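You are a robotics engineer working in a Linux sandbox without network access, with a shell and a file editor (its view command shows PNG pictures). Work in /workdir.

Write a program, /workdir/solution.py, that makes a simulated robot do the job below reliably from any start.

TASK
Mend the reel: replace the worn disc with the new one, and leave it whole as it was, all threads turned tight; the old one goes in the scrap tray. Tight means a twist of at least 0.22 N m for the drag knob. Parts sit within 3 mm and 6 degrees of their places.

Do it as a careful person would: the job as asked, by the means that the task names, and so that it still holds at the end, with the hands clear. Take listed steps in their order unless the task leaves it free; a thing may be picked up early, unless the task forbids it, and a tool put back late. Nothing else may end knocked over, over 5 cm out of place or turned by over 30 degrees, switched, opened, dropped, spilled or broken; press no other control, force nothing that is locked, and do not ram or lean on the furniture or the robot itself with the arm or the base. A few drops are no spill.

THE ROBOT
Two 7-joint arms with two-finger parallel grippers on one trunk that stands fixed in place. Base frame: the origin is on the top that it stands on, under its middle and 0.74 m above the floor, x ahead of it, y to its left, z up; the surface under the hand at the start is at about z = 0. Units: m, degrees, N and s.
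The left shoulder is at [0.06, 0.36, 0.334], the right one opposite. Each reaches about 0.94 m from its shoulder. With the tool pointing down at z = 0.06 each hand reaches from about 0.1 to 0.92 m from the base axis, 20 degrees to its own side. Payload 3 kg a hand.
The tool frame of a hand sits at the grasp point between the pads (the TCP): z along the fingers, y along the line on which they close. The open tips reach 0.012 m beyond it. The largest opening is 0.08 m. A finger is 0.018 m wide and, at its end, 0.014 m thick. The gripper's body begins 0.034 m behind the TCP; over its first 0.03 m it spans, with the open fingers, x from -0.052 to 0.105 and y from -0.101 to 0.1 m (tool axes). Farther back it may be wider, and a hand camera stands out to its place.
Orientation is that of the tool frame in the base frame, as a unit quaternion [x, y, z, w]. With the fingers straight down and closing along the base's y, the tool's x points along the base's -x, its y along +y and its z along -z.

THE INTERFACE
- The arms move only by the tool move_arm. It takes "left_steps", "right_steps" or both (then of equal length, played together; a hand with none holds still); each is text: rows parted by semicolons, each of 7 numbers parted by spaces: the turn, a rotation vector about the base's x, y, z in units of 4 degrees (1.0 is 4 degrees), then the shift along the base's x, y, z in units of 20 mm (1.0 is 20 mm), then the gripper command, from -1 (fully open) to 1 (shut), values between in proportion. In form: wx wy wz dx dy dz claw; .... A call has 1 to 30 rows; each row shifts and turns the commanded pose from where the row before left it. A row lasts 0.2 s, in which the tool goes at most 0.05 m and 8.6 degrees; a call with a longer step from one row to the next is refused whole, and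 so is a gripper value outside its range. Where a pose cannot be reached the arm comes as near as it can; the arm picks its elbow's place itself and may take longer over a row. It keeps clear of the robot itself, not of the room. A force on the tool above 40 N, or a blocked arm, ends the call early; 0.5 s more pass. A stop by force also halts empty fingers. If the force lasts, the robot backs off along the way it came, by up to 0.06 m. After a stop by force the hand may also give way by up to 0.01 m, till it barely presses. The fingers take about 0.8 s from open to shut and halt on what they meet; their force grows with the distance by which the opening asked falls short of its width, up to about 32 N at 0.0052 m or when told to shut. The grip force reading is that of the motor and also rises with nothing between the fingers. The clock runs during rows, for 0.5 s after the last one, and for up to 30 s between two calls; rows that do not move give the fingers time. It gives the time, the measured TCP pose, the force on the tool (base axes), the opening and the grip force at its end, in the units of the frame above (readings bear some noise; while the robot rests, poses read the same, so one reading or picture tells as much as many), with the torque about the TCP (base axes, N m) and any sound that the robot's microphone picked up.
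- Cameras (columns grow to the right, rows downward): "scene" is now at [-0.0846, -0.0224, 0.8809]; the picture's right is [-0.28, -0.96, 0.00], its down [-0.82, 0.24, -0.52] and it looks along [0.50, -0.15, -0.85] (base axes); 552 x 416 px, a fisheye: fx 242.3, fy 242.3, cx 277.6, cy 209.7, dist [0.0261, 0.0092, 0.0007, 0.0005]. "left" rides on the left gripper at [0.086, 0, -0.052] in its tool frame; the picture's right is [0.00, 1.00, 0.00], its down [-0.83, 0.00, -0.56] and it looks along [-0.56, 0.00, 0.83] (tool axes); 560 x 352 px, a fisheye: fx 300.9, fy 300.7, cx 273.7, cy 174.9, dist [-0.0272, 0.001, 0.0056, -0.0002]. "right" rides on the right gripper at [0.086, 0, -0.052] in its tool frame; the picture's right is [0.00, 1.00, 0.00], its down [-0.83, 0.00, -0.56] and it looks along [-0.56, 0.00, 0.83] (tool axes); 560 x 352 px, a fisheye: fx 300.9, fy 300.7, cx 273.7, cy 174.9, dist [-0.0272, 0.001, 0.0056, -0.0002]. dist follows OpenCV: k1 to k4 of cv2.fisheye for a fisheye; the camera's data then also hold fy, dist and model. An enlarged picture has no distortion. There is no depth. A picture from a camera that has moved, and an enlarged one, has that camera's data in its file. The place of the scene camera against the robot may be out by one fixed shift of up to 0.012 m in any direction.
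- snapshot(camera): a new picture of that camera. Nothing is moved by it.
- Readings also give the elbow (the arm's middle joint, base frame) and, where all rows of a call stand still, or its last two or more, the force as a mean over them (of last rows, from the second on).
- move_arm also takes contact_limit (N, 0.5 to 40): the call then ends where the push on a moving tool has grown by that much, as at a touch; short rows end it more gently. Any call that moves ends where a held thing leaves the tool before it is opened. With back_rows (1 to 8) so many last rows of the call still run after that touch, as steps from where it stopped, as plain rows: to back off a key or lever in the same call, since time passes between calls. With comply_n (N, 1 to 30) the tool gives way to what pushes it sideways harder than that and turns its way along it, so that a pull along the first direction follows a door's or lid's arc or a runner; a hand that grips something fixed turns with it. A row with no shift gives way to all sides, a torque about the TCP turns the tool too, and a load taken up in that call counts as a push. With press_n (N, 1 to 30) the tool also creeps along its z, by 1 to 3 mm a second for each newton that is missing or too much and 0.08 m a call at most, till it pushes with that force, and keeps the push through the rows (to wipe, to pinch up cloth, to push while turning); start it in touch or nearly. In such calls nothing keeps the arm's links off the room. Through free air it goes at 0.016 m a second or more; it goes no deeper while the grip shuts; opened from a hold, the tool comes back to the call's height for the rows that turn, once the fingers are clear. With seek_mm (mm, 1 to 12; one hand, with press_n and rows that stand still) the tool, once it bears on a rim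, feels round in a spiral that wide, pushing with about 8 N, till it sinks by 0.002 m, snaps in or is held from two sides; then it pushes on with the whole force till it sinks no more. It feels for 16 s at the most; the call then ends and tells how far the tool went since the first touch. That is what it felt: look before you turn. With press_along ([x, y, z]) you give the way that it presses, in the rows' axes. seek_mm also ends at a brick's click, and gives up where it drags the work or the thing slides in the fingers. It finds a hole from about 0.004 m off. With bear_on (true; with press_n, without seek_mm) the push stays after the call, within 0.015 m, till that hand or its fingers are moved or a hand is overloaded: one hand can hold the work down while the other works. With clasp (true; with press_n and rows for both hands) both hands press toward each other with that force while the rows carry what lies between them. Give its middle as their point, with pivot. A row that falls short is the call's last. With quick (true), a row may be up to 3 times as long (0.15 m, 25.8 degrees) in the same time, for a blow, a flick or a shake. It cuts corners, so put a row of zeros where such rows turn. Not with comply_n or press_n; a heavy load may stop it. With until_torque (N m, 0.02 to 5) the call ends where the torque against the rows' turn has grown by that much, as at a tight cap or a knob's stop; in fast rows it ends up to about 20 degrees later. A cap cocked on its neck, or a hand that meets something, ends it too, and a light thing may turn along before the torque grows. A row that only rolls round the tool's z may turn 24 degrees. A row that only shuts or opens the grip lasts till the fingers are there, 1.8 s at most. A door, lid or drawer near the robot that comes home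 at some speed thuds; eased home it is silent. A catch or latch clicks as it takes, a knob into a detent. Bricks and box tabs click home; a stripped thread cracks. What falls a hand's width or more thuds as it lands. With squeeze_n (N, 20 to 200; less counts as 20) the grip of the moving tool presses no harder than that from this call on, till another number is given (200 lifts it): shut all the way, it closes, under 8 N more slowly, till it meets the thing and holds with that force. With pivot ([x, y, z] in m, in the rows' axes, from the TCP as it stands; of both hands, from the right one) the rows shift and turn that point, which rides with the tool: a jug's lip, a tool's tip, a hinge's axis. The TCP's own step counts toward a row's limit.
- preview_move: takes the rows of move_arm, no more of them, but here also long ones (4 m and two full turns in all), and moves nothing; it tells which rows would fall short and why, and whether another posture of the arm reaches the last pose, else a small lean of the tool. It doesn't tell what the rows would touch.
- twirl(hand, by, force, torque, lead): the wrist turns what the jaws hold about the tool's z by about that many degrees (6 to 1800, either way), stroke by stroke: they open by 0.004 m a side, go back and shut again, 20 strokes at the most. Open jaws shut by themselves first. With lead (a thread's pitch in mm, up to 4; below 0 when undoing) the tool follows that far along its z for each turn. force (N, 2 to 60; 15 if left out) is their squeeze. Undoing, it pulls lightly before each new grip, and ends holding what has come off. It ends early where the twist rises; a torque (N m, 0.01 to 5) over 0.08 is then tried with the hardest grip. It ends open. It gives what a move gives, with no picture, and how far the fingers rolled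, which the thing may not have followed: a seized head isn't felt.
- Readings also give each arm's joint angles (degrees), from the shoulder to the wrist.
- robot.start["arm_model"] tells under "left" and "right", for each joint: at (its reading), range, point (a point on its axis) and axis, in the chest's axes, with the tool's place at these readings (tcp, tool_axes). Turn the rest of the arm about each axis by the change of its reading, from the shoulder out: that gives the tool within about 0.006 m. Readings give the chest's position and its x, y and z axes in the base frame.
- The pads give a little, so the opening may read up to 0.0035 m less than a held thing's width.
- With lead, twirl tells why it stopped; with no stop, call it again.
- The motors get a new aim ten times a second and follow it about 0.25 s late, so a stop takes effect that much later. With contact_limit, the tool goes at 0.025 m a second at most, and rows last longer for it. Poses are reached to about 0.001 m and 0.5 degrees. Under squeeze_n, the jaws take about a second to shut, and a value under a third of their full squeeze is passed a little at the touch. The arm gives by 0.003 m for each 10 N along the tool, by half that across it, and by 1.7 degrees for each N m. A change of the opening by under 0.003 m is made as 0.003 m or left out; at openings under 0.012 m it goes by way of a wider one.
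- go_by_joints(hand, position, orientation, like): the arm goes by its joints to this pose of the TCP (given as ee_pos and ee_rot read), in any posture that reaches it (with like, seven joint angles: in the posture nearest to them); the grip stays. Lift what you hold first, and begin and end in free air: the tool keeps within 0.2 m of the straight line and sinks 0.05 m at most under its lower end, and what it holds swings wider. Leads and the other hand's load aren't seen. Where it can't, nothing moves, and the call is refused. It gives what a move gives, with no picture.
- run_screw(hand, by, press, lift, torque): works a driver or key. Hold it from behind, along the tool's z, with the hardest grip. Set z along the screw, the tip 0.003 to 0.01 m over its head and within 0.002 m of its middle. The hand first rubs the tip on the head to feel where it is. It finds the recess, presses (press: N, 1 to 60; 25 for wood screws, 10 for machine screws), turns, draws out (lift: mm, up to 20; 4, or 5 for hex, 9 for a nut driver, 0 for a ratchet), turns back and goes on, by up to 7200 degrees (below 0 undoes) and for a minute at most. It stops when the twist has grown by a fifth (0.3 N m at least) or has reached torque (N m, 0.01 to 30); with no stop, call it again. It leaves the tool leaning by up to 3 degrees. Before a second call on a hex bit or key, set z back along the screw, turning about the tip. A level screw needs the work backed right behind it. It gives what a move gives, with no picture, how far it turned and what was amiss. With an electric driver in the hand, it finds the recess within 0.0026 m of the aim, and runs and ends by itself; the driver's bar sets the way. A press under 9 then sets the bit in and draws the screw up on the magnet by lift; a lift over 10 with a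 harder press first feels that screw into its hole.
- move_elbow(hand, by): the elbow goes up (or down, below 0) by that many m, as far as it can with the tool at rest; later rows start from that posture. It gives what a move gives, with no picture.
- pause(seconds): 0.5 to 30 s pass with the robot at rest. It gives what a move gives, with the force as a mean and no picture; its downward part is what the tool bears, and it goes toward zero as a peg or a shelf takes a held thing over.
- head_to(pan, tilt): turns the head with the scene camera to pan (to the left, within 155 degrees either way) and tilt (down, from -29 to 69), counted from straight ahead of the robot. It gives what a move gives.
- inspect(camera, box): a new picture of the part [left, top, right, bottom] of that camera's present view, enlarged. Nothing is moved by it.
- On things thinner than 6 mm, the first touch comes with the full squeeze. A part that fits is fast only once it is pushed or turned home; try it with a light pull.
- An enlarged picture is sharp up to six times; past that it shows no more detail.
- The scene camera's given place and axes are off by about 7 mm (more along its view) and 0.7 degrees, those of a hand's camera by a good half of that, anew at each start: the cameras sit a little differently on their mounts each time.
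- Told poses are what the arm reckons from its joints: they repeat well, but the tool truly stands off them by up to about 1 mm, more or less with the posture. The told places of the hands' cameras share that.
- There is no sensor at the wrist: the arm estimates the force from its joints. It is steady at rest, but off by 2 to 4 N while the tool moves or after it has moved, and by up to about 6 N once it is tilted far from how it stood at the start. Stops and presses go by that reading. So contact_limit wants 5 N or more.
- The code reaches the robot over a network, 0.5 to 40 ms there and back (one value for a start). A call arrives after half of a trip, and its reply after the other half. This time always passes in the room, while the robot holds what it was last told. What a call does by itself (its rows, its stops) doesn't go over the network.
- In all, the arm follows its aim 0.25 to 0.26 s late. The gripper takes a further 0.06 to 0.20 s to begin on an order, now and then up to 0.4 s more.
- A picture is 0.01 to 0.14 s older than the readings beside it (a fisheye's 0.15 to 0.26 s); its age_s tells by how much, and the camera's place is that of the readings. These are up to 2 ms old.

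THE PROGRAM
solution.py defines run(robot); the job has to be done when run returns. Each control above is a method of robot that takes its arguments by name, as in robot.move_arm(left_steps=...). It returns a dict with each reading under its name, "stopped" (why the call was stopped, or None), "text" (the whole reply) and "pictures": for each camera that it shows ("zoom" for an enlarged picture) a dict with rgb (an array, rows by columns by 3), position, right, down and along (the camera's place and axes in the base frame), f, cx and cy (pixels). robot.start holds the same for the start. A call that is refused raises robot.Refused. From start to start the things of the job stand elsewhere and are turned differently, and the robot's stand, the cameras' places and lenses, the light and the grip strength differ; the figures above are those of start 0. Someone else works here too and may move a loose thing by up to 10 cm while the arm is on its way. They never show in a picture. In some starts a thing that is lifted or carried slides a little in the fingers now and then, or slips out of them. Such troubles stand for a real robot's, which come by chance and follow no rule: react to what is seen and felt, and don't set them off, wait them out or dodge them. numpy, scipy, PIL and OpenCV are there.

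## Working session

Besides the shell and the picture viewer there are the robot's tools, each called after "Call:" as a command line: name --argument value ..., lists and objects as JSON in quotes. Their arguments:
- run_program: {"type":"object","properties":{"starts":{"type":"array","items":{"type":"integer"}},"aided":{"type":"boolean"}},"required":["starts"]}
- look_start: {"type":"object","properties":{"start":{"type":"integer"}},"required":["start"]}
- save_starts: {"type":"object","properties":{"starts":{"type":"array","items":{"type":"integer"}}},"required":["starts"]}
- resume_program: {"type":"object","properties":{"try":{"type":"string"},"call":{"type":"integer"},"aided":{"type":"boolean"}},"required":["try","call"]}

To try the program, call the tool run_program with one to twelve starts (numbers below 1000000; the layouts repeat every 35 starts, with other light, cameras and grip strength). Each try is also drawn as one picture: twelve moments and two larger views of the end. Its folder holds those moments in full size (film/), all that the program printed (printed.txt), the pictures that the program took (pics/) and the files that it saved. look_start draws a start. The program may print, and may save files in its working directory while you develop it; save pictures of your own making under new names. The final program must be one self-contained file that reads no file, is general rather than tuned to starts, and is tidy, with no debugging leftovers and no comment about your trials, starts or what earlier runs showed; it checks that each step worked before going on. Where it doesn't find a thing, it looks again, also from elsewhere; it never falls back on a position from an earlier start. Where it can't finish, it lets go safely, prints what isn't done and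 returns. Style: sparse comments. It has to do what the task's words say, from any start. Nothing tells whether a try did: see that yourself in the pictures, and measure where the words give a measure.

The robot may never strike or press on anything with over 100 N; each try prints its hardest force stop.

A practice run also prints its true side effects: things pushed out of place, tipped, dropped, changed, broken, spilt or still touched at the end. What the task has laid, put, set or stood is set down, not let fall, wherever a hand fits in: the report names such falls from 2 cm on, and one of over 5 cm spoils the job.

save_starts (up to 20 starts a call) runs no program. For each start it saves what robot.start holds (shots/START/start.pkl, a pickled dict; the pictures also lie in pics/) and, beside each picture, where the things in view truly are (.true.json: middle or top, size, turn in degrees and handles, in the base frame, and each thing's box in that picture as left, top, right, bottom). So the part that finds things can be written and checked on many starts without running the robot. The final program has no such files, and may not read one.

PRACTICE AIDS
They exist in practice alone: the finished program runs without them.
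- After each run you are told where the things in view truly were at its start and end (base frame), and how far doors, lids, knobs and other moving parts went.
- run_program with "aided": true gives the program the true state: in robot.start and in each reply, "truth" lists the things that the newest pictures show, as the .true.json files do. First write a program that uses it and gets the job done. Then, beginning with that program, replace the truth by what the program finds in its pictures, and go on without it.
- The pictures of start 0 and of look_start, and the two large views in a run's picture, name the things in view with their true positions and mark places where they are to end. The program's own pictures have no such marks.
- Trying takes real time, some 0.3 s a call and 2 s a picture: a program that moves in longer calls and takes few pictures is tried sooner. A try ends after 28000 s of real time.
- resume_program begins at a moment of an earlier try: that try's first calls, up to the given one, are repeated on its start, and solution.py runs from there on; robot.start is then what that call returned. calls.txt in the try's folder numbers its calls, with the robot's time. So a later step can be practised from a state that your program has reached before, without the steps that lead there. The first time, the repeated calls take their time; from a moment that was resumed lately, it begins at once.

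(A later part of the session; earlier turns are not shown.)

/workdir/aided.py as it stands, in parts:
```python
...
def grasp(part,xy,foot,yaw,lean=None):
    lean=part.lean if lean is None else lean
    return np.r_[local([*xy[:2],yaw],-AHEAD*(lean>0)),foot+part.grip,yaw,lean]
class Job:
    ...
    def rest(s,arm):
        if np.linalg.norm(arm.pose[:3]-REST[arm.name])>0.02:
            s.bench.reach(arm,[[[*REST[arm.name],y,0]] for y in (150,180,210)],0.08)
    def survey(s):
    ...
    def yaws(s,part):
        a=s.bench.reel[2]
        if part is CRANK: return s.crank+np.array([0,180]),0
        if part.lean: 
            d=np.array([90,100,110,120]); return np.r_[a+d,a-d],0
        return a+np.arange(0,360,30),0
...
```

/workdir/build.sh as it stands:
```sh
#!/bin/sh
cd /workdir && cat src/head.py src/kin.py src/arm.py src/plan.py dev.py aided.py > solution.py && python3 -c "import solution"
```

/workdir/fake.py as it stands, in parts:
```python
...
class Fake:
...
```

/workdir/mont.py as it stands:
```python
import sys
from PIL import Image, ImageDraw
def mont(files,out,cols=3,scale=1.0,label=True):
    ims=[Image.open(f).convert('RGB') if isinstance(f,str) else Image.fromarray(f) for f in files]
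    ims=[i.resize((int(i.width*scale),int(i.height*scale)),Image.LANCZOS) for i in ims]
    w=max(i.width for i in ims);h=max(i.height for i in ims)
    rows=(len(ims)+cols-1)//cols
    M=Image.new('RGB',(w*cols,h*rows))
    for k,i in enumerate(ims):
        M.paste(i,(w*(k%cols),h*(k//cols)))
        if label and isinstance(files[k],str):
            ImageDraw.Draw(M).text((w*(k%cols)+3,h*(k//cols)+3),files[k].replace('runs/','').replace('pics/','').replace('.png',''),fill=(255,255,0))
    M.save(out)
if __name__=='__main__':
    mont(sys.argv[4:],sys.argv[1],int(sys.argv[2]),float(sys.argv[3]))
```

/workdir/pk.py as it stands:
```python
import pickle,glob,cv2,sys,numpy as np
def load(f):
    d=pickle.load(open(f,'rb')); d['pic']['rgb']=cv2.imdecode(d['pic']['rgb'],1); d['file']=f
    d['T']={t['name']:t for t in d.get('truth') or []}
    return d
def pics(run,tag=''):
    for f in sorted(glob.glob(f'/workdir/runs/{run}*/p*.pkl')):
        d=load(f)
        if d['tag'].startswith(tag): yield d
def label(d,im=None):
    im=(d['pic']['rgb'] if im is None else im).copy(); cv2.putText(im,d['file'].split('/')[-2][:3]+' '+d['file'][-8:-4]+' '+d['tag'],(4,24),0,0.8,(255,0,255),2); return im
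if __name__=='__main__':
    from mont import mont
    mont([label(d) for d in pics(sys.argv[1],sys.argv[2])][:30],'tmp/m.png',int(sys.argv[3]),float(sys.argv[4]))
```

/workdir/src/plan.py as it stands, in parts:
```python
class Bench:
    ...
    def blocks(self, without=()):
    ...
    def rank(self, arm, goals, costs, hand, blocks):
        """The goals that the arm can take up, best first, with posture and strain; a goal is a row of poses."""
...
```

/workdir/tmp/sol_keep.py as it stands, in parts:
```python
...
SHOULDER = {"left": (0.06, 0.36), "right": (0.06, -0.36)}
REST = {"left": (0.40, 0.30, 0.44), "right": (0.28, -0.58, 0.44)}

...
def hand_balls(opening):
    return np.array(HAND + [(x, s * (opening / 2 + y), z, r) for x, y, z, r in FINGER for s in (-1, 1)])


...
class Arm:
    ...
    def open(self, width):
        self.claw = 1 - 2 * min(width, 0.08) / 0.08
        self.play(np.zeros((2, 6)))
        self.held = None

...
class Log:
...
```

```bash
cd /workdir; for r in runs/01[6-9]*; do echo $r; grep -v 'TRUTH\|inspect\|snapshot\|every row' $r/log.txt | sed 's/position=.*like=/like=/; s/\(\.[0-9]\{4\}\)[0-9]*/\1/g' | cut -c1-230 | tail -n +4; done; cat tmp/ft.txt
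```

```text
runs/016_start0
#10 move_ l 26r t13.4 [0.2203 -0.1497 0.1597] [150.2 0.0 0.0] F[0.6 -0.7 1.3] Tz0.01 o0.06 g0.1 
#11 move_ l 2r t14.3 [0.2204 -0.1498 0.1598] [150.2 0.0 0.0] F[0.6 -0.7 1.2] Tz0.02 o0.06 g0.1 
#13 move_ l 18r t18.5 [0.2208 -0.1501 0.1909] [30.2 0.1 0.1] F[0.4 0.7 -1.1] Tz-0.17 o0.06 g0.0 
#15 move_ l 18r t22.7 [0.2205 -0.1501 0.1504] [-90.2 -0.1 0.1] F[0.4 -1.3 1.4] Tz-0.06 o0.06 g0.0 
#18 move_ l 7r t26.7 [0.2729 -0.0644 0.1783] [-90.0 -0.1 0.1] F[0.3 -1.4 0.0] Tz-0.12 o0.06 g0.1 
#19 go_by l hand=left like=[1.5930 49.9654 77.0391 87.8436 -26.1451 107.0045 43.2871] t33.1 [0.3434 -0.1078 0.3121] [139.7 34.2 -0.0] F[-0.5 -1.8 -1.5] Tz-0.08 o0.06 g0.1 
#21 move_ l 19r t37.5 [0.1006 0.1356 0.0767] [140.4 35.0 0.2] F[0.1 -1.5 -0.6] Tz0.08 o0.06 g0.1 
#23 move_ l 12r contact_limit=8 t40.5 [0.1004 0.1355 0.029] [140.3 34.9 0.1] F[0.5 -0.7 -1.0] Tz0.13 o0.06 g0.2 stopped in row 11 (left hand): the force on the tool changed by as much as was asked; the commanded pose now lies on t
>> tray False [0.0, 0.4, 8.5] [-10.9, 37.3, 60.1, 162.1, -36.9, 42.1, 51.2]
#24 move_ l 4r t41.9 [0.1004 0.1357 0.0758] [140.0 35.1 0.0] F[0.2 -0.5 -2.6] Tz-0.08 o0.06 g0.1 
runs/016_start17
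#10 move_ l 12r t13.6 [0.4397 -0.0269 0.3835] [180.0 0.0 0.1] F[-0.1 0.3 0.2] Tz0.02 o0.0601 g0.1 
#11 go_by l hand=left like=[-27.7285 29.1867 88.7331 103.5962 -29.9518 77.5476 22.9058] t16.2 [0.4543 -0.0681 0.3885] [135.0 -0.1 0.0] F[-1.1 -1.2 -2.9] Tz0.0 o0.0601 g0.0 
#13 move_ l 14r t19.6 [0.2265 -0.0571 0.161] [135.1 0.0 0.0] F[-0.3 -0.5 1.9] Tz-0.07 o0.0601 g0.1 
#14 move_ l 2r t20.5 [0.226 -0.0569 0.1602] [135.1 -0.1 0.0] F[0.5 -0.5 0.1] Tz-0.1 o0.0601 g0.1 
#16 move_ l 18r t24.7 [0.2262 -0.0566 0.1907] [15.1 0.1 -0.1] F[-1.5 0.2 -0.4] Tz-0.13 o0.0601 g0.0 
#18 move_ l 18r t28.9 [0.2261 -0.0569 0.1499] [-105.0 0.2 -0.0] F[-0.9 -0.4 -1.3] Tz0.12 o0.0601 g0.0 
#21 move_ l 6r t32.3 [0.2261 -0.0564 0.2597] [-105.0 0.3 -0.0] F[-0.2 0.0 -0.6] Tz0.0 o0.0601 g0.0 
#22 go_by l hand=left like=[-41.8348 81.4832 124.9445 158.0068 -54.3381 106.7887 0.2436] t37.1 [0.1784 0.1161 0.2828] [60.1 12.4 -0.1] F[-0.2 -0.3 -0.8] Tz0.04 o0.0601 g0.0 
#23 preview_move 10r left hand would fall short: row 4 (row 4: the arm would meet the robot's body; short by 0.01 m and 1.0 degrees; another posture of the arm reaches the last pose)
#24 preview_move 19r left hand would fall short: row 15 (row 15: the arm would meet the robot's body; short by 0.037 m and 0.0 degrees; another posture of the arm reaches the last pose)
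#25 preview_move 19r left hand would fall short: row 15 (row 15: the arm would meet the robot's body; short by 0.011 m and 0.0 degrees; another posture of the arm reaches the last pose)
#27 move_ l 30r t44.1 [0.0024 0.1855 0.1839] [59.9 35.3 -0.1] F[0.1 0.0 0.6] Tz-0.08 o0.0601 g0.1 left hand out of reach approached as far as the arm can: row 26 (row 26: the arm would meet the robot's body; short by 0.019 m and 0
#29 move_ l 13r t47.8 [0.0018 0.1861 0.0768] [60.0 34.9 0.0] F[0.0 -0.6 0.0] Tz-0.07 o0.0601 g0.0 
#31 move_ l 12r contact_limit=8 t51.0 [0.0017 0.1857 0.0197] [60.1 34.8 -0.0] F[0.6 0.8 -0.6] Tz-0.16 o0.0601 g0.1 
>> tray True [-0.0, 0.1, -0.8] [-23.6, -16.6, 143.9, 167.6, 15.3, 35.1, -17.0]
#32 move_ l 4r t52.4 [0.0019 0.1857 0.0761] [60.0 34.9 0.1] F[0.0 -0.6 0.2] Tz-0.13 o0.0601 g0.0 
#34 move_ l 18r t58.5 [0.2729 0.0826 0.3619] [59.9 8.7 0.3] F[-2.0 -0.3 -1.1] Tz0.07 o0.0601 g0.1 
#35 go_by l hand=left like=[64.3725 16.7118 3.8615 80.8724 1.7414 102.1895 8.3391] t62.9 [0.2699 -0.1746 0.4199] [120.0 19.6 -0.1] F[-0.2 -0.9 -0.4] Tz-0.05 o0.0601 g0.0 
#37 move_ l 17r t66.8 [0.392 -0.1442 0.0768] [120.0 35.4 -0.1] F[0.0 -1.6 0.6] Tz0.07 o0.0601 g0.0 
>> new [56.2, 51.3, 1.4, 76.6, -2.6, 87.5, -1.7] 54.0496
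runs/016_start4
#10 move_ l 10r t12.4 [0.3636 0.0032 0.3088] [180.0 0.0 0.0] F[1.4 -1.5 -0.4] Tz0.12 o0.06 g0.0 
#11 go_by l hand=left like=[-36.0064 29.8579 108.4293 129.3283 -31.4981 64.6759 59.7069] t15.8 [0.2608 -0.0888 0.3133] [150.1 0.0 0.0] F[-0.9 -0.7 -0.4] Tz-0.12 o0.06 g0.0 
#13 move_ l 9r t18.1 [0.17 -0.0503 0.1607] [150.2 0.0 0.0] F[0.8 -0.3 1.3] Tz0.03 o0.06 g0.1 
#14 move_ l 2r t19.0 [0.17 -0.0501 0.1596] [150.2 0.0 0.0] F[0.0 -0.3 1.9] Tz0.03 o0.06 g0.0 
#16 move_ l 18r t23.1 [0.1698 -0.0506 0.1902] [30.0 -0.2 -0.1] F[-0.4 -0.4 -0.7] Tz-0.09 o0.06 g0.0 
#18 move_ l 18r t27.2 [0.1697 -0.0501 0.1497] [-90.1 0.1 -0.1] F[-0.6 -0.4 2.0] Tz-0.11 o0.06 g0.0 
#21 move_ l 8r t31.0 [0.2209 0.0204 0.2228] [-90.0 0.2 0.0] F[0.5 -1.6 0.1] Tz-0.04 o0.06 g0.1 
#22 go_by l hand=left like=[-42.5097 82.6454 126.4963 160.2480 -57.1640 106.3706 -19.0693] t34.9 [0.1791 0.1166 0.283] [40.1 12.4 0.1] F[0.2 -0.2 0.0] Tz-0.07 o0.06 g0.1 
#24 move_ l 12r t38.3 [0.0525 0.1578 0.0768] [39.9 35.1 -0.3] F[-0.5 0.5 2.5] Tz0.13 o0.06 g0.1 
#26 move_ l 12r contact_limit=8 t41.4 [0.0525 0.1582 0.0196] [39.9 35.1 -0.3] F[0.2 -0.3 1.3] Tz-0.05 o0.06 g0.0 
>> tray True [-0.2, 0.2, -0.9] [-18.6, -20.6, 133.3, 168.9, -0.8, 28.6, -26.9]
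#27 move_ l 4r t42.7 [0.0527 0.1579 0.0762] [39.7 35.0 -0.3] F[-0.5 0.7 0.3] Tz-0.29 o0.06 g0.1 
#29 move_ l 17r t48.4 [0.2694 0.11 0.3496] [40.0 10.2 -0.3] F[0.1 0.0 0.3] Tz-0.01 o0.06 g0.1 
#30 go_by l hand=left like=[57.5709 24.7954 22.1989 86.0225 -24.6823 43.7789 -150.5793] t52.6 [0.2634 -0.3782 0.4003] [-60.0 30.1 0.2] F[1.4 0.0 -1.8] Tz-0.35 o0.06 g0.0 
#31 preview_move 10r left hand would fall short: row 5, 6, 7, 8, 9, 10 (row 5: the arm would meet the other arm; short by 0.071 m and 0.0 degrees; another posture of the arm reaches the last pose)
#32 preview_move 19r left hand would fall short: row 11, 12, 13, 14, 15, 16, 17, 18, 19 (row 11: the arm would meet the other arm; short by 0.016 m and 0.0 degrees; another posture of the arm reaches the last pose)
#33 preview_move 19r left hand would fall short: row 11, 12, 13, 14, 15, 16, 17, 18, 19 (row 11: the arm would meet the other arm; short by 0.023 m and 0.0 degrees; another posture of the arm reaches the last pose)
#34 preview_move 19r left hand would fall short: row 11, 12, 13, 14, 15, 16, 17, 18, 19 (row 11: the arm would meet the other arm; short by 0.011 m and 0.0 degrees; another posture of the arm reaches the last pose)
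#35 preview_move 19r left hand would fall short: row 11, 12, 13, 14, 15, 16, 17, 18, 19 (row 11: the arm would meet the other arm; short by 0.009 m and 0.0 degrees; another posture of the arm reaches the last pose)
#36 preview_move 19r left hand would fall short: row 11, 12, 13, 14, 15, 16, 17, 18, 19 (row 11: the arm would meet the other arm; short by 0.009 m and 0.0 degrees; another posture of the arm reaches the last pose)
#37 preview_move 19r left hand would fall short: row 14, 15, 16, 17, 18, 19 (row 14: the arm would meet the other arm; short by 0.083 m and 0.0 degrees; another posture of the arm reaches the last pose)
#39 move_ l 6r t56.7 [0.325 -0.3463 0.4154] [-60.1 30.0 -0.3] F[-1.0 0.2 -0.2] Tz0.09 o0.06 g0.0 
#40 go_by l hand=left like=[27.0272 35.9118 58.1300 79.6966 -34.7240 58.5852 -168.5821] t58.3 [0.3253 -0.346 0.4158] [-75.1 22.4 -0.0] F[0.0 0.0 0.6] Tz-0.01 o0.06 g0.1 
#42 move_ l 15r t61.8 [0.2447 -0.2414 0.0759] [-74.7 35.2 0.1] F[-0.3 1.9 -0.2] Tz0.02 o0.06 g0.0 
>> new [41.9, 40.3, 24.0, 110.5, -118.6, 5.1, -81.4] 55.2059
runs/016_start7
#10 move_ l 23r t13.6 [0.22 -0.1001 0.1606] [149.8 0.1 -0.0] F[0.7 0.0 0.1] Tz-0.08 o0.0601 g0.0 
#11 move_ l 2r t14.5 [0.22 -0.1 0.1594] [149.8 0.1 -0.0] F[0.7 0.3 0.7] Tz0.01 o0.0601 g0.1 
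#13 move_ l 18r t18.7 [0.22 -0.1001 0.1904] [29.9 0.1 0.0] F[-0.9 -1.1 -0.9] Tz-0.11 o0.0601 g0.1 
#15 move_ l 18r t22.9 [0.2194 -0.1002 0.1499] [-90.0 0.0 -0.2] F[-0.9 0.4 0.9] Tz-0.29 o0.0601 g0.0 
#18 move_ l 12r t27.6 [0.2922 -0.3092 0.2596] [-90.0 -0.1 -0.1] F[-0.7 0.8 -0.6] Tz-0.07 o0.0601 g0.0 
#19 go_by l hand=left like=[-33.0877 51.1205 104.9229 129.0222 -42.3239 93.6203 25.5026] t33.3 [0.286 0.0115 0.2857] [109.9 19.5 -0.0] F[-0.4 0.3 -0.1] Tz-0.16 o0.0601 g0.0 
#21 move_ l 16r t37.1 [0.0754 0.1549 0.077] [109.9 34.8 0.0] F[0.8 -0.8 2.0] Tz-0.22 o0.0601 g0.0 
#23 move_ l 12r contact_limit=8 t40.2 [0.0756 0.1539 0.0208] [109.9 34.7 -0.0] F[1.2 -0.6 1.1] Tz-0.24 o0.0601 g0.0 
>> tray True [0.6, -0.3, 0.3] [-2.2, 43.0, 61.0, 160.5, -52.7, 53.8, 46.8]
#24 move_ l 4r t41.5 [0.0759 0.1544 0.0767] [109.9 34.7 -0.0] F[0.7 -0.9 -0.2] Tz-0.14 o0.0601 g0.1 
#26 move_ l 8r t45.5 [0.1958 0.0917 0.1504] [109.9 27.1 -0.1] F[-2.2 -0.1 1.3] Tz-0.28 o0.0601 g0.0 
#27 go_by l hand=left like=[18.1494 -33.3562 13.5986 141.0705 24.9871 83.4425 53.3505] t48.6 [0.3101 0.1146 0.3875] [-150.2 20.5 -0.0] F[0.0 -2.9 1.9] Tz-0.28 o0.0601 g0.2 
#28 preview_move 10r left hand would fall short: row 4, 5, 6, 7, 8, 9, 10 (row 4: the arm would meet the robot's body; short by 0.028 m and 1.0 degrees; no clear posture reaches the last pose from here; it does with the t
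#29 preview_move 19r left hand would fall short: row 14, 15, 16, 17, 18, 19 (row 14: the arm would meet the robot's body; short by 0.016 m and 0.0 degrees; no clear posture reaches the last pose from here; it does with th
#30 preview_move 19r left hand would fall short: row 13, 14, 15, 16, 17, 18, 19 (row 13: the arm would meet the robot's body; short by 0.03 m and 0.0 degrees; no clear posture reaches the last pose from here; it does with
#31 preview_move 19r left hand would fall short: row 14, 15, 16, 17, 18, 19 (row 14: the arm would meet the robot's body; short by 0.011 m and 0.0 degrees; no clear posture reaches the last pose from here; it does with th
#32 preview_move 19r left hand would fall short: row 13, 14, 15, 16, 17, 18, 19 (row 13: the arm would meet the robot's body; short by 0.009 m and 0.0 degrees; no clear posture reaches the last pose from here; it does wit
#33 preview_move 19r left hand would fall short: row 13, 14, 15, 16, 17, 18, 19 (row 13: the arm would meet the robot's body; short by 0.032 m and 0.0 degrees; no clear posture reaches the last pose from here; it does wit
#34 preview_move 19r left hand would fall short: row 14, 15, 16, 17, 18, 19 (row 14: the arm would meet the robot's body; short by 0.015 m and 0.0 degrees; no clear posture reaches the last pose from here; it does with th
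#36 move_ l 7r t52.8 [0.201 0.1443 0.4048] [-149.8 5.0 0.0] F[-0.5 -0.7 0.2] Tz-0.34 o0.0601 g0.1 
#37 go_by l hand=left like=[-36.0212 48.8006 112.2759 126.8439 -56.2334 54.8904 -155.2818] t58.9 [0.3103 -0.1363 0.4129] [-74.9 27.4 -0.0] F[-0.5 -0.9 -0.6] Tz-0.07 o0.0601 g0.1 
#38 preview_move 10r left hand would fall short: row 3, 4, 5, 6, 7, 8, 9, 10 (row 3: the arm would meet the other arm; short by 0.006 m and 0.0 degrees; another posture of the arm reaches the last pose)
#40 move_ l 30r t66.0 [0.0387 -0.2089 0.1006] [-75.3 35.1 -0.0] F[0.1 -0.4 0.4] Tz0.08 o0.0601 g0.0 
#41 move_ l 2r t67.0 [0.0381 -0.209 0.0749] [-75.3 35.1 -0.0] F[-0.7 -1.4 0.7] Tz0.25 o0.0601 g0.0 
>> new [25.7, 54.6, 63.0, 129.5, -122.4, 44.2, -80.3] 59.7826
```

```bash
cd /workdir; cat tmp/ft.txt
sed -i 's/"left": (0.40, 0.30, 0.44)/"left": (0.34, 0.52, 0.44)/' src/head.py; ./build.sh; cat > t_tray.py <<'E'
import sys,os,numpy as np
import fake; from fake import S
np.set_printoptions(precision=2,suppress=True,linewidth=200)
os.chdir('tmp')
for n in map(int,sys.argv[1:]):
    J=S.Job(S.Log(fake.Fake(n))); J.survey(); B=J.bench; B.stack=[]; out=[]
    for arm in (J.left,J.right):
        if arm is J.right: J.rest(J.left)
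        for name,G,wo in (('reel',[[S.grasp(S.WORN,B.reel,0.129,w),S.grasp(S.WORN,B.reel,0.028,w)] for w in J.yaws(S.WORN)[0]],['spindle']),
                    ('tray',[[S.grasp(S.WORN,B.tray,0.06,w),S.grasp(S.WORN,B.tray,0.004,w)] for w in B.tray[2]+np.array([50,70,90,110,130,-50,-70,-90,-110,-130])],[]),
                    ('new',[[S.grasp(S.NEW,B.loose[S.NEW],0.06,w),S.grasp(S.NEW,B.loose[S.NEW],0,w)] for w in range(0,360,15)],[S.NEW])):
            G=np.array(G); r=B.rank(arm,G,np.zeros(len(G)),S.hand_balls(0.06),B.blocks(wo))
            out.append(f'{arm.name[0]} {name}: '+(f'{r[0][2]:.2f} y{r[0][0][0,3]%360:3.0f}' if r else '   --    '))
    print(f'{n:2d}',' | '.join(out),B.reel)
E
timeout 550 python3 t_tray.py $(seq 0 19)
```

```text
 0 l reel: 1.19 y260 | l tray: 3.78 y152 | l new: 1.10 y210 | r reel: 1.28 y260 | r tray: 0.52 y192 | r new: 6.04 y330 [ 0.22 -0.15  0.  ]
 1 l reel: 1.08 y260 | l tray: 0.47 y179 | l new: 0.22 y225 | r reel: 1.22 y260 | r tray: 0.49 y179 | r new: 0.45 y150 [ 0.32 -0.2   0.  ]
 2 l reel: 0.98 y145 | l tray: 1.27 y 81 | l new: 0.13 y 45 | r reel: 1.30 y305 | r tray: 0.44 y221 | r new: 0.09 y120 [ 0.3  -0.13 45.  ]
 3 l reel: 1.02 y100 | l tray: 1.43 y145 | l new: 1.04 y300 | r reel: 1.16 y260 | r tray: 0.48 y185 | r new:    --     [ 0.22 -0.1   0.  ]
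 4 l reel: 1.02 y100 | l tray: 6.53 y 25 | l new: 0.23 y300 | r reel: 1.15 y260 | r tray: 0.79 y185 | r new: 5.03 y285 [ 0.17 -0.05  0.  ]
 5 l reel: 0.98 y145 | l tray: 3.47 y 84 | l new: 0.02 y135 | r reel: 1.11 y305 | r tray: 1.00 y184 | r new: 0.15 y165 [ 0.23 -0.06 45.  ]
 6 l reel: 0.99 y100 | l tray: 1.11 y122 | l new: 0.19 y135 | r reel: 1.00 y260 | r tray: 0.54 y142 | r new: 0.91 y210 [ 0.27 -0.05  0.  ]
 7 l reel: 1.02 y100 | l tray: 3.41 y119 | l new: 0.70 y270 | r reel: 1.16 y260 | r tray: 0.56 y159 | r new: 7.95 y285 [ 0.22 -0.1   0.  ]
 8 l reel: 0.98 y145 | l tray: 2.11 y190 | l new: 0.34 y180 | r reel: 1.30 y305 | r tray: 0.51 y230 | r new: 1.41 y180 [ 0.3  -0.13 45.  ]
 9 l reel: 1.10 y260 | l tray: 0.50 y173 | l new: 0.47 y225 | r reel: 1.24 y260 | r tray: 0.44 y173 | r new: 0.58 y150 [ 0.27 -0.15  0.  ]
10 l reel: 0.98 y145 | l tray: 3.59 y 34 | l new: 0.02 y150 | r reel: 1.11 y305 | r tray: 0.79 y174 | r new: 0.22 y180 [ 0.23 -0.06 45.  ]
11 l reel: 1.00 y145 | l tray: 1.09 y189 | l new: 0.11 y135 | r reel: 1.66 y305 | r tray: 0.47 y209 | r new: 0.19 y195 [ 0.23 -0.13 45.  ]
12 l reel: 1.02 y100 | l tray: 4.74 y170 | l new: 0.17 y165 | r reel: 1.16 y260 | r tray: 0.55 y190 | r new: 2.19 y210 [ 0.22 -0.1   0.  ]
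13 l reel: 1.08 y260 | l tray: 0.49 y189 | l new: 0.53 y210 | r reel: 1.28 y260 | r tray: 0.43 y189 | r new: 1.16 y150 [ 0.32 -0.2   0.  ]
14 l reel: 0.98 y145 | l tray: 3.44 y240 | l new: 0.25 y180 | r reel: 1.30 y305 | r tray: 0.48 y240 | r new: 0.30 y165 [ 0.3  -0.13 45.  ]
15 l reel: 0.98 y145 | l tray: 1.67 y100 | l new: 0.09 y225 | r reel: 1.30 y305 | r tray: 0.74 y220 | r new: 0.59 y165 [ 0.3  -0.13 45.  ]
16 l reel: 0.98 y145 | l tray: 2.64 y110 | l new: 0.01 y165 | r reel: 1.11 y305 | r tray: 1.50 y 90 | r new: 0.07 y180 [ 0.23 -0.06 45.  ]
17 l reel: 0.98 y145 | l tray: 4.16 y 61 | l new: 0.02 y135 | r reel: 1.11 y305 | r tray: 1.05 y121 | r new: 0.03 y195 [ 0.23 -0.06 45.  ]
18 l reel: 1.08 y260 | l tray: 0.43 y174 | l new: 0.13 y300 | r reel: 1.22 y260 | r tray: 0.46 y174 | r new: 3.74 y210 [ 0.32 -0.2   0.  ]
19 l reel: 1.11 y260 | l tray: 1.35 y 72 | l new: 0.26 y225 | r reel: 1.55 y260 | r tray: 0.44 y212 | r new: 0.59 y180 [ 0.17 -0.15  0.  ]
```

```bash
cd /workdir && cat tmp/ft.txt
python3 - <<'E'
from pk import *
import pickle
seen=set()
for d in pics('012'):
    p=d['pic']; k=(round(p['f'],1),round(p['cx'],1),round(p['cy'],1),p['rgb'].shape)
    if k not in seen: seen.add(k); print(d['tag'],k,list(p))
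s=pickle.load(open('shots/1/start.pkl','rb'))
for c,p in s['pictures'].items(): print(c,{k:v for k,v in p.items() if k!='rgb'})
print(list(s))
print(d['truth'][0])
from mont import mont
mont([label(d) for d in pics('016') if d['tag'] in('overview','tray','table new disc')],'tmp/m.png',6,0.55)
E
```

```text
scene (242.3, 277.6, 209.7, (416, 552, 3)) ['position', 'right', 'down', 'along', 'f', 'cx', 'cy', 'fy', 'dist', 'model', 'age_s', 'rgb']
overview0 (446.5, 274.8, 275.0, (552, 552, 3)) ['position', 'right', 'down', 'along', 'f', 'cx', 'cy', 'age_s', 'rgb']
reel (1176.4, 273.7, 274.3, (552, 552, 3)) ['position', 'right', 'down', 'along', 'f', 'cx', 'cy', 'age_s', 'rgb']
calib (554.6, 279.0, 292.0, (560, 560, 3)) ['position', 'right', 'down', 'along', 'f', 'cx', 'cy', 'age_s', 'rgb']
lifted drag knob (568.7, 279.0, 137.2, (560, 560, 3)) ['position', 'right', 'down', 'along', 'f', 'cx', 'cy', 'age_s', 'rgb']
table drag knob (503.8, 279.1, 279.6, (560, 560, 3)) ['position', 'right', 'down', 'along', 'f', 'cx', 'cy', 'age_s', 'rgb']
stack brass collar (546.6, 278.9, 242.6, (560, 560, 3)) ['position', 'right', 'down', 'along', 'f', 'cx', 'cy', 'age_s', 'rgb']
tray (300.9, 273.7, 174.9, (352, 560, 3)) ['position', 'right', 'down', 'along', 'f', 'cx', 'cy', 'fy', 'dist', 'model', 'age_s', 'rgb']
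scene {'position': array([-0.0647,  0.0048,  0.9016]), 'right': array([ 0.0506, -0.9987,  0.    ]), 'down': array([-0.7074, -0.0358, -0.7059]), 'along': array([ 0.705 ,  0.0357, -0.7083]), 'f': 242.3, 'cx': 277.6, 'cy': 209.7, 'fy': 242.3, 'dist': array([0.0261, 0.0092, 0.0007, 0.0005]), 'model': 'fisheye', 'age_s': 0.232}
right {'position': array([ 0.3579, -0.4702,  0.4536]), 'right': array([-1.2e-03,  1.0e+00,  4.0e-04]), 'down': array([8.269e-01, 7.000e-04, 5.623e-01]), 'along': array([ 0.5623,  0.001 , -0.8269]), 'f': 300.9, 'cx': 273.7, 'cy': 174.9, 'fy': 300.7, 'dist': array([-0.0272,  0.001 ,  0.0056, -0.0002]), 'model': 'fisheye', 'age_s': 0.241}
left {'position': array([ 0.4339, -0.0462,  0.4339]), 'right': array([-1.e-03,  1.e+00,  2.e-04]), 'down': array([8.269e-01, 6.000e-04, 5.623e-01]), 'along': array([ 5.623e-01,  8.000e-04, -8.269e-01]), 'f': 300.9, 'cx': 273.7, 'cy': 174.9, 'fy': 300.7, 'dist': array([-0.0272,  0.001 ,  0.0056, -0.0002]), 'model': 'fisheye', 'age_s': 0.218}
['stopped', 'text', 'time_s', 'left_ee_pos', 'left_ee_rot', 'left_ft_force', 'left_ft_torque', 'left_opening', 'left_gripper_force', 'left_joint angles', 'left_elbow', 'right_ee_pos', 'right_ee_rot', 'right_ft_force', 'right_ft_torque', 'right_opening', 'right_gripper_force', 'right_joint angles', 'right_elbow', 'chest position', 'chest axes', 'head pan, tilt', 'pictures', 'arm_model']
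{'name': 'new disc', 'centre': [0.32, -0.2, 0.055], 'size': [0.054, 0.054, 0.01], 'yaw': -165.0, 'tilt': 0, 'foot_top_z': [0.05, 0.061]}
```

View /workdir/tmp/m.png

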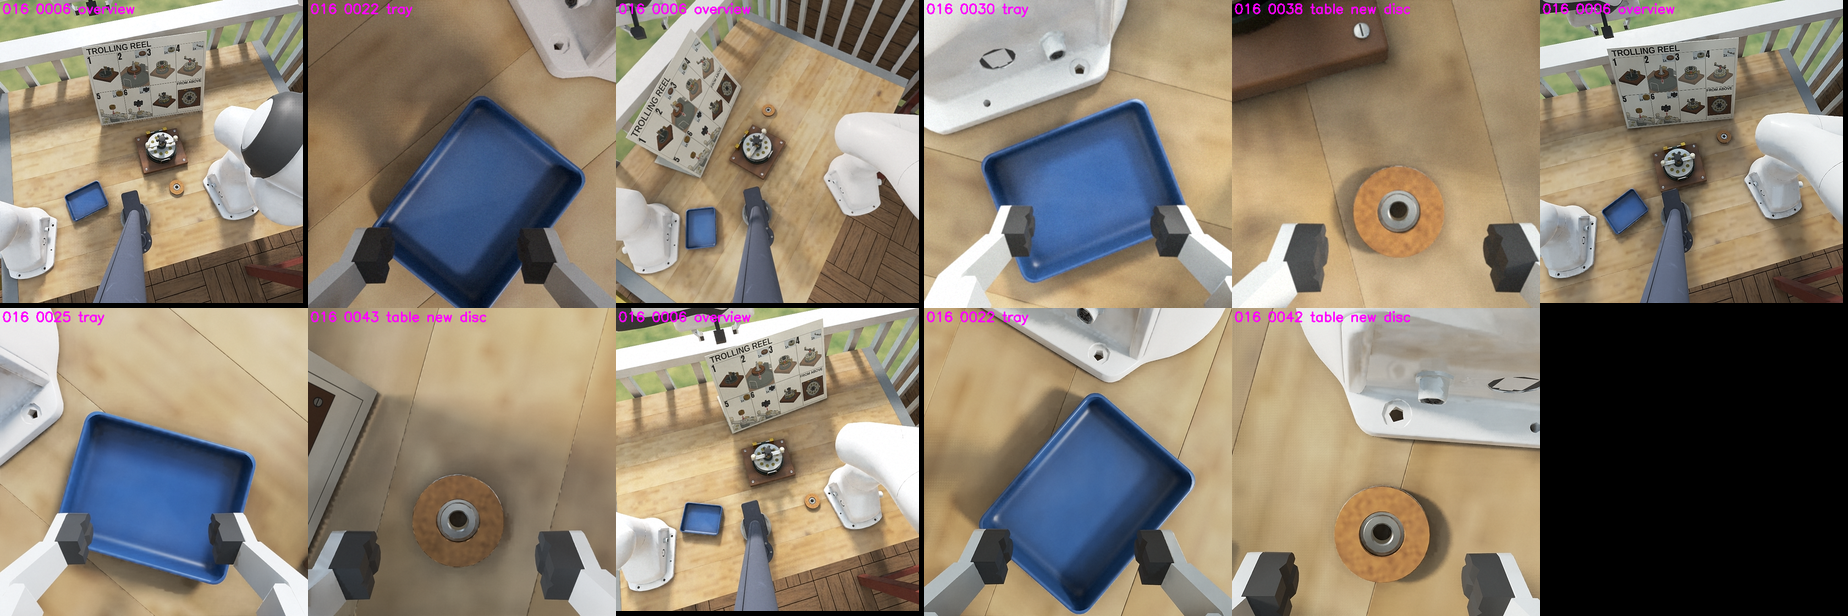

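```bash
cd /workdir && ls && cat build.sh && cat src/head.py src/kin.py
```

```text
aided.py
build.sh
dev.py
fake.py
ft.sh
layouts.json
mont.py
pics
pk.py
probe.py
runs
shots
sl.py
solution.py
src
start0
sv.py
t_dbg.py
t_kin.py
t_self.py
t_tray.py
tmp
vlib.py
xlib.py
#!/bin/sh
cd /workdir && cat src/head.py src/kin.py src/arm.py src/plan.py dev.py aided.py > solution.py && python3 -c "import solution"
"""Replace the worn drag disc of the reel: strip the spindle, swap the discs, build the reel up again.

A pose is (x, y, z, yaw, lean) and a place on the bench is (x, y, yaw), in metres and degrees.
"""
from collections import namedtuple

import cv2
import numpy as np
from scipy import ndimage
from scipy.optimize import least_squares, minimize
from scipy.spatial.transform import Rotation

# seat: height of its foot on the reel; grip: TCP above its foot; width: opening that holds it
Part = namedtuple("Part", "name seat height radius grip width lean")
KNOB = Part("drag knob", 0.098, 0.023, 0.022, 0.0205, 0.040, 0)
COLLAR = Part("brass collar", 0.087, 0.011, 0.0105, 0.014, 0.0203, 0)
CRANK = Part("crank", 0.078, 0.026, 0.0125, 0.0138, 0.0243, 0)
SPOOL = Part("spool", 0.038, 0.040, 0.051, 0.0395, 0.0321, 0)
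WORN = Part("worn disc", 0.028, 0.010, 0.027, 0.0165, 0.053, 35)
NEW = WORN._replace(name="new disc")
CRANK_ARM = 0.05
SPINDLE_TIP = 0.107
PITCH = 0.001
TRAY_HALF, TRAY_RIM, TRAY_FLOOR = (0.065, 0.05), 0.022, 0.004
LEAFLET_HALF, LEAFLET_DEPTH, LEAFLET_RUN, LEAFLET_TOP = 0.21, 0.193, 0.137, 0.265

FOREARM = [(0.35, 0, 0.065), (0.28, 0, 0.065), (0.22, 0.01, 0.065), (0.15, 0.06, 0.05), (0.08, 0.08, 0.05),
           (0, 0.075, 0.06), (0, 0, 0.062)]
HAND = ([(0, 0, z, 0.05) for z in (-0.225, -0.18, -0.14)]
        + [(0, y, -0.13, 0.032) for y in (-0.06, 0.06)]
        + [(0, y, -0.082, 0.031) for y in np.linspace(-0.074, 0.074, 5)]
        + [(0, y, -0.053, 0.021) for y in np.linspace(-0.083, 0.083, 9)]
        + [(0.088, y, -0.06, 0.02) for y in (-0.008, 0.008)] + [(0.055, 0, -0.078, 0.012)]
        + [(-0.04, y, z, 0.016) for y in (-0.007, 0.007) for z in (-0.056, -0.07)])
FINGER = [(0, 0.017, -0.026, 0.012), (0, 0.011, -0.011, 0.011), (0, 0.006, 0.003, 0.0105)]
UPPER_ARM, WRIST, LINKS = 6, 13, 16
EASY_POSTURE = np.radians([50, 25, 0, 105, 0, 50, -45])
SHOULDER = {"left": (0.06, 0.36), "right": (0.06, -0.36)}
REST = {"left": (0.34, 0.52, 0.44), "right": (0.28, -0.58, 0.44)}


class Trouble(Exception):
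    pass


class Dropped(Trouble):
    pass


class OutOfReach(Trouble):
    pass
def rotation(vectors):
    v = np.asarray(vectors, float)
    return Rotation.from_rotvec(v.reshape(-1, 3)).as_matrix().reshape(v.shape + (3,))


def attitude(yaw, lean):
    """Tool axes. Yaw is the heading of the tool's x; lean raises the camera's side."""
    yaw, lean = np.radians(yaw), np.radians(lean)
    c, s, cl, sl = np.cos(yaw), np.sin(yaw), np.cos(lean), np.sin(lean)
    x = np.stack([c * cl, s * cl, sl + 0 * c], -1)
    z = np.stack([c * sl, s * sl, -cl + 0 * c], -1)
    return np.stack([x, np.cross(z, x), z], -1)


class Chain:
    """Kinematics of one arm, for many postures at once."""

    def __init__(self, model, chest):
        self.at = np.radians(model["at"])
        self.low, self.high = np.radians(model["range"]).T
        self.point = np.array(model["point"]) + chest
        self.axis = np.array(model["axis"])
        self.tcp = np.array(model["tcp"]) + chest
        self.tool = np.array(model["tool_axes"]).T

    def forward(self, q):
        turns = rotation((q - self.at)[..., None] * self.axis)
        frame, point = np.eye(3), np.broadcast_to(self.point[0], q.shape[:-1] + (3,))
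        points, axes = [], []
        for i, link in enumerate(np.diff([*self.point, self.tcp], axis=0)):
            frame = frame @ turns[..., i, :, :]
            points.append(point)
            axes.append(frame @ self.axis[i])
            point = point + frame @ link
        return np.stack(points, -2), np.stack(axes, -2), point, frame @ self.tool

    def follow(self, q, paths, swivel=None):
        """Postures along paths of poses, and by how much each pose is missed.

        Without a swivel (the slope of the elbow's axis) the joints move as little as they can, as under rows.
        """
        q = np.broadcast_to(q, (len(paths), 7))
        weight = 0.3 * (swivel is not None)
        low = np.where((np.arange(7) == 5) & (weight > 0), 0.1, self.low)
        postures, misses = [], []
        for poses in paths.transpose(1, 0, 2):
            aim = attitude(poses[:, 3], poses[:, 4])
            for _ in range(4):
                points, axes, tcp, tool = self.forward(q)
                twist = np.cross(tool, aim, axis=1).sum(2) / 2
                slope = np.cross(axes, axes[:, 3:4])[..., 2:] * (np.arange(7) < 3)[:, None]
                error = np.c_[poses[:, :3] - tcp, 0.3 * twist, weight * ((swivel if weight else 0) - axes[:, 3, 2])]
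                jac = np.concatenate([np.cross(axes, tcp[:, None] - points), 0.3 * axes, weight * slope], 2)
                for _ in range(2):
                    gram = jac.transpose(0, 2, 1) @ jac + 1e-4 * np.eye(7)
                    step = (jac @ np.linalg.solve(gram, error[..., None]))[..., 0]
                    jac[((q <= low) & (step < 0)) | ((q >= self.high) & (step > 0))] = 0
                q = np.clip(q + np.clip(step, -0.5, 0.5), low, self.high)
            postures.append(q)
            misses.append(np.linalg.norm(error[:, :6], axis=1))
        return np.stack(postures, 1), np.stack(misses, 1)

    def balls(self, q, hand):
        """Spheres (x, y, z, radius) that cover the arm: the links from the shoulder out, then the hand."""
        points, axes, tcp, tool = self.forward(q)
        p, a = np.moveaxis(points, -2, 0), np.moveaxis(axes, -2, 0)
        fore, side = a[4] * self.axis[0, 2], a[5] * self.axis[0, 2]
        links = [(p[1] + s * a[1], 0.065) for s in (-0.065, 0, 0.065)]
        links += [(p[1] + s * (p[2] - p[1]), 0.065) for s in (0.3, 0.55, 0.8)]
        links += [(p[3] + s * a[3], 0.07) for s in (-0.05, 0.05)]
        links += [(p[4] - s * fore + t * side, r) for s, t, r in FOREARM]
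        links += [((p[4] + tcp - 0.207 * tool[..., 2]) / 2, 0.06)]
        links = np.stack([np.concatenate([c, np.full_like(c[..., :1], r)], -1) for c, r in links], -2)
        return np.concatenate([links, carried(hand, tcp, tool)], -2).astype(np.float32)


def hand_balls(opening):
    return np.array(HAND + [(x, s * (opening / 2 + y), z, r) for x, y, z, r in FINGER for s in (-1, 1)])


def carried(balls, tcp, tool):
    centres = tcp[..., None, :] + balls[:, :3] @ np.swapaxes(tool, -1, -2)
    return np.concatenate([centres, np.broadcast_to(balls[:, 3:], centres[..., :1].shape)], -1).astype(np.float32)


def block(x, y, top, half=(0, 0), yaw=0, radius=0):
    """An obstacle that stands on the bench: a rectangle with rounded corners."""
    return [x, y, top, *half, np.radians(yaw), radius]


def flat_gap(points, obstacle):
    x, y, _, half_x, half_y, yaw, radius = np.float32(obstacle)
    dx, dy = points[..., 0] - x, points[..., 1] - y
    u = np.maximum(np.abs(dx * np.cos(yaw) + dy * np.sin(yaw)) - half_x, 0)
    v = np.maximum(np.abs(dy * np.cos(yaw) - dx * np.sin(yaw)) - half_y, 0)
    return np.sqrt(u * u + v * v) - radius


def gap_to_blocks(balls, blocks):
    square = np.ones_like(balls[..., 0])
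    for b in blocks:
        square = np.minimum(square, np.maximum(flat_gap(balls, b), 0) ** 2 + np.maximum(balls[..., 2] - b[2], 0) ** 2)
    return (np.sqrt(square) - balls[..., 3]).min(-1)


def gap_between(balls, others):
    a, b = balls[..., :3], np.swapaxes(others[..., :3], -1, -2)
    square = (a * a).sum(-1, keepdims=True) + (b * b).sum(-2, keepdims=True) - 2 * a @ b
    return (np.sqrt(np.abs(square)) - balls[..., 3:] - others[..., None, :, 3]).min((-1, -2))


def legs(path, count):
    """The paths with each leg cut into count steps."""
    steps = np.linspace(path[..., :-1, :], path[..., 1:, :], count + 1, axis=-2)[..., 1:, :]
    return np.concatenate([path[..., :1, :], steps.reshape(path.shape[:-2] + (-1, 5))], -2)


def local(place, x, y=0.0):
    """A point given in the frame of a place (x, y, yaw)."""
    c, s = np.cos(np.radians(place[2])), np.sin(np.radians(place[2]))
    return np.array([place[0] + c * x - s * y, place[1] + s * x + c * y])


def raised(pose, height):
    return np.asarray(pose, float) + [0, 0, height, 0, 0]


def wrap(angle, period=360):
    return (angle + period / 2) % period - period / 2
```

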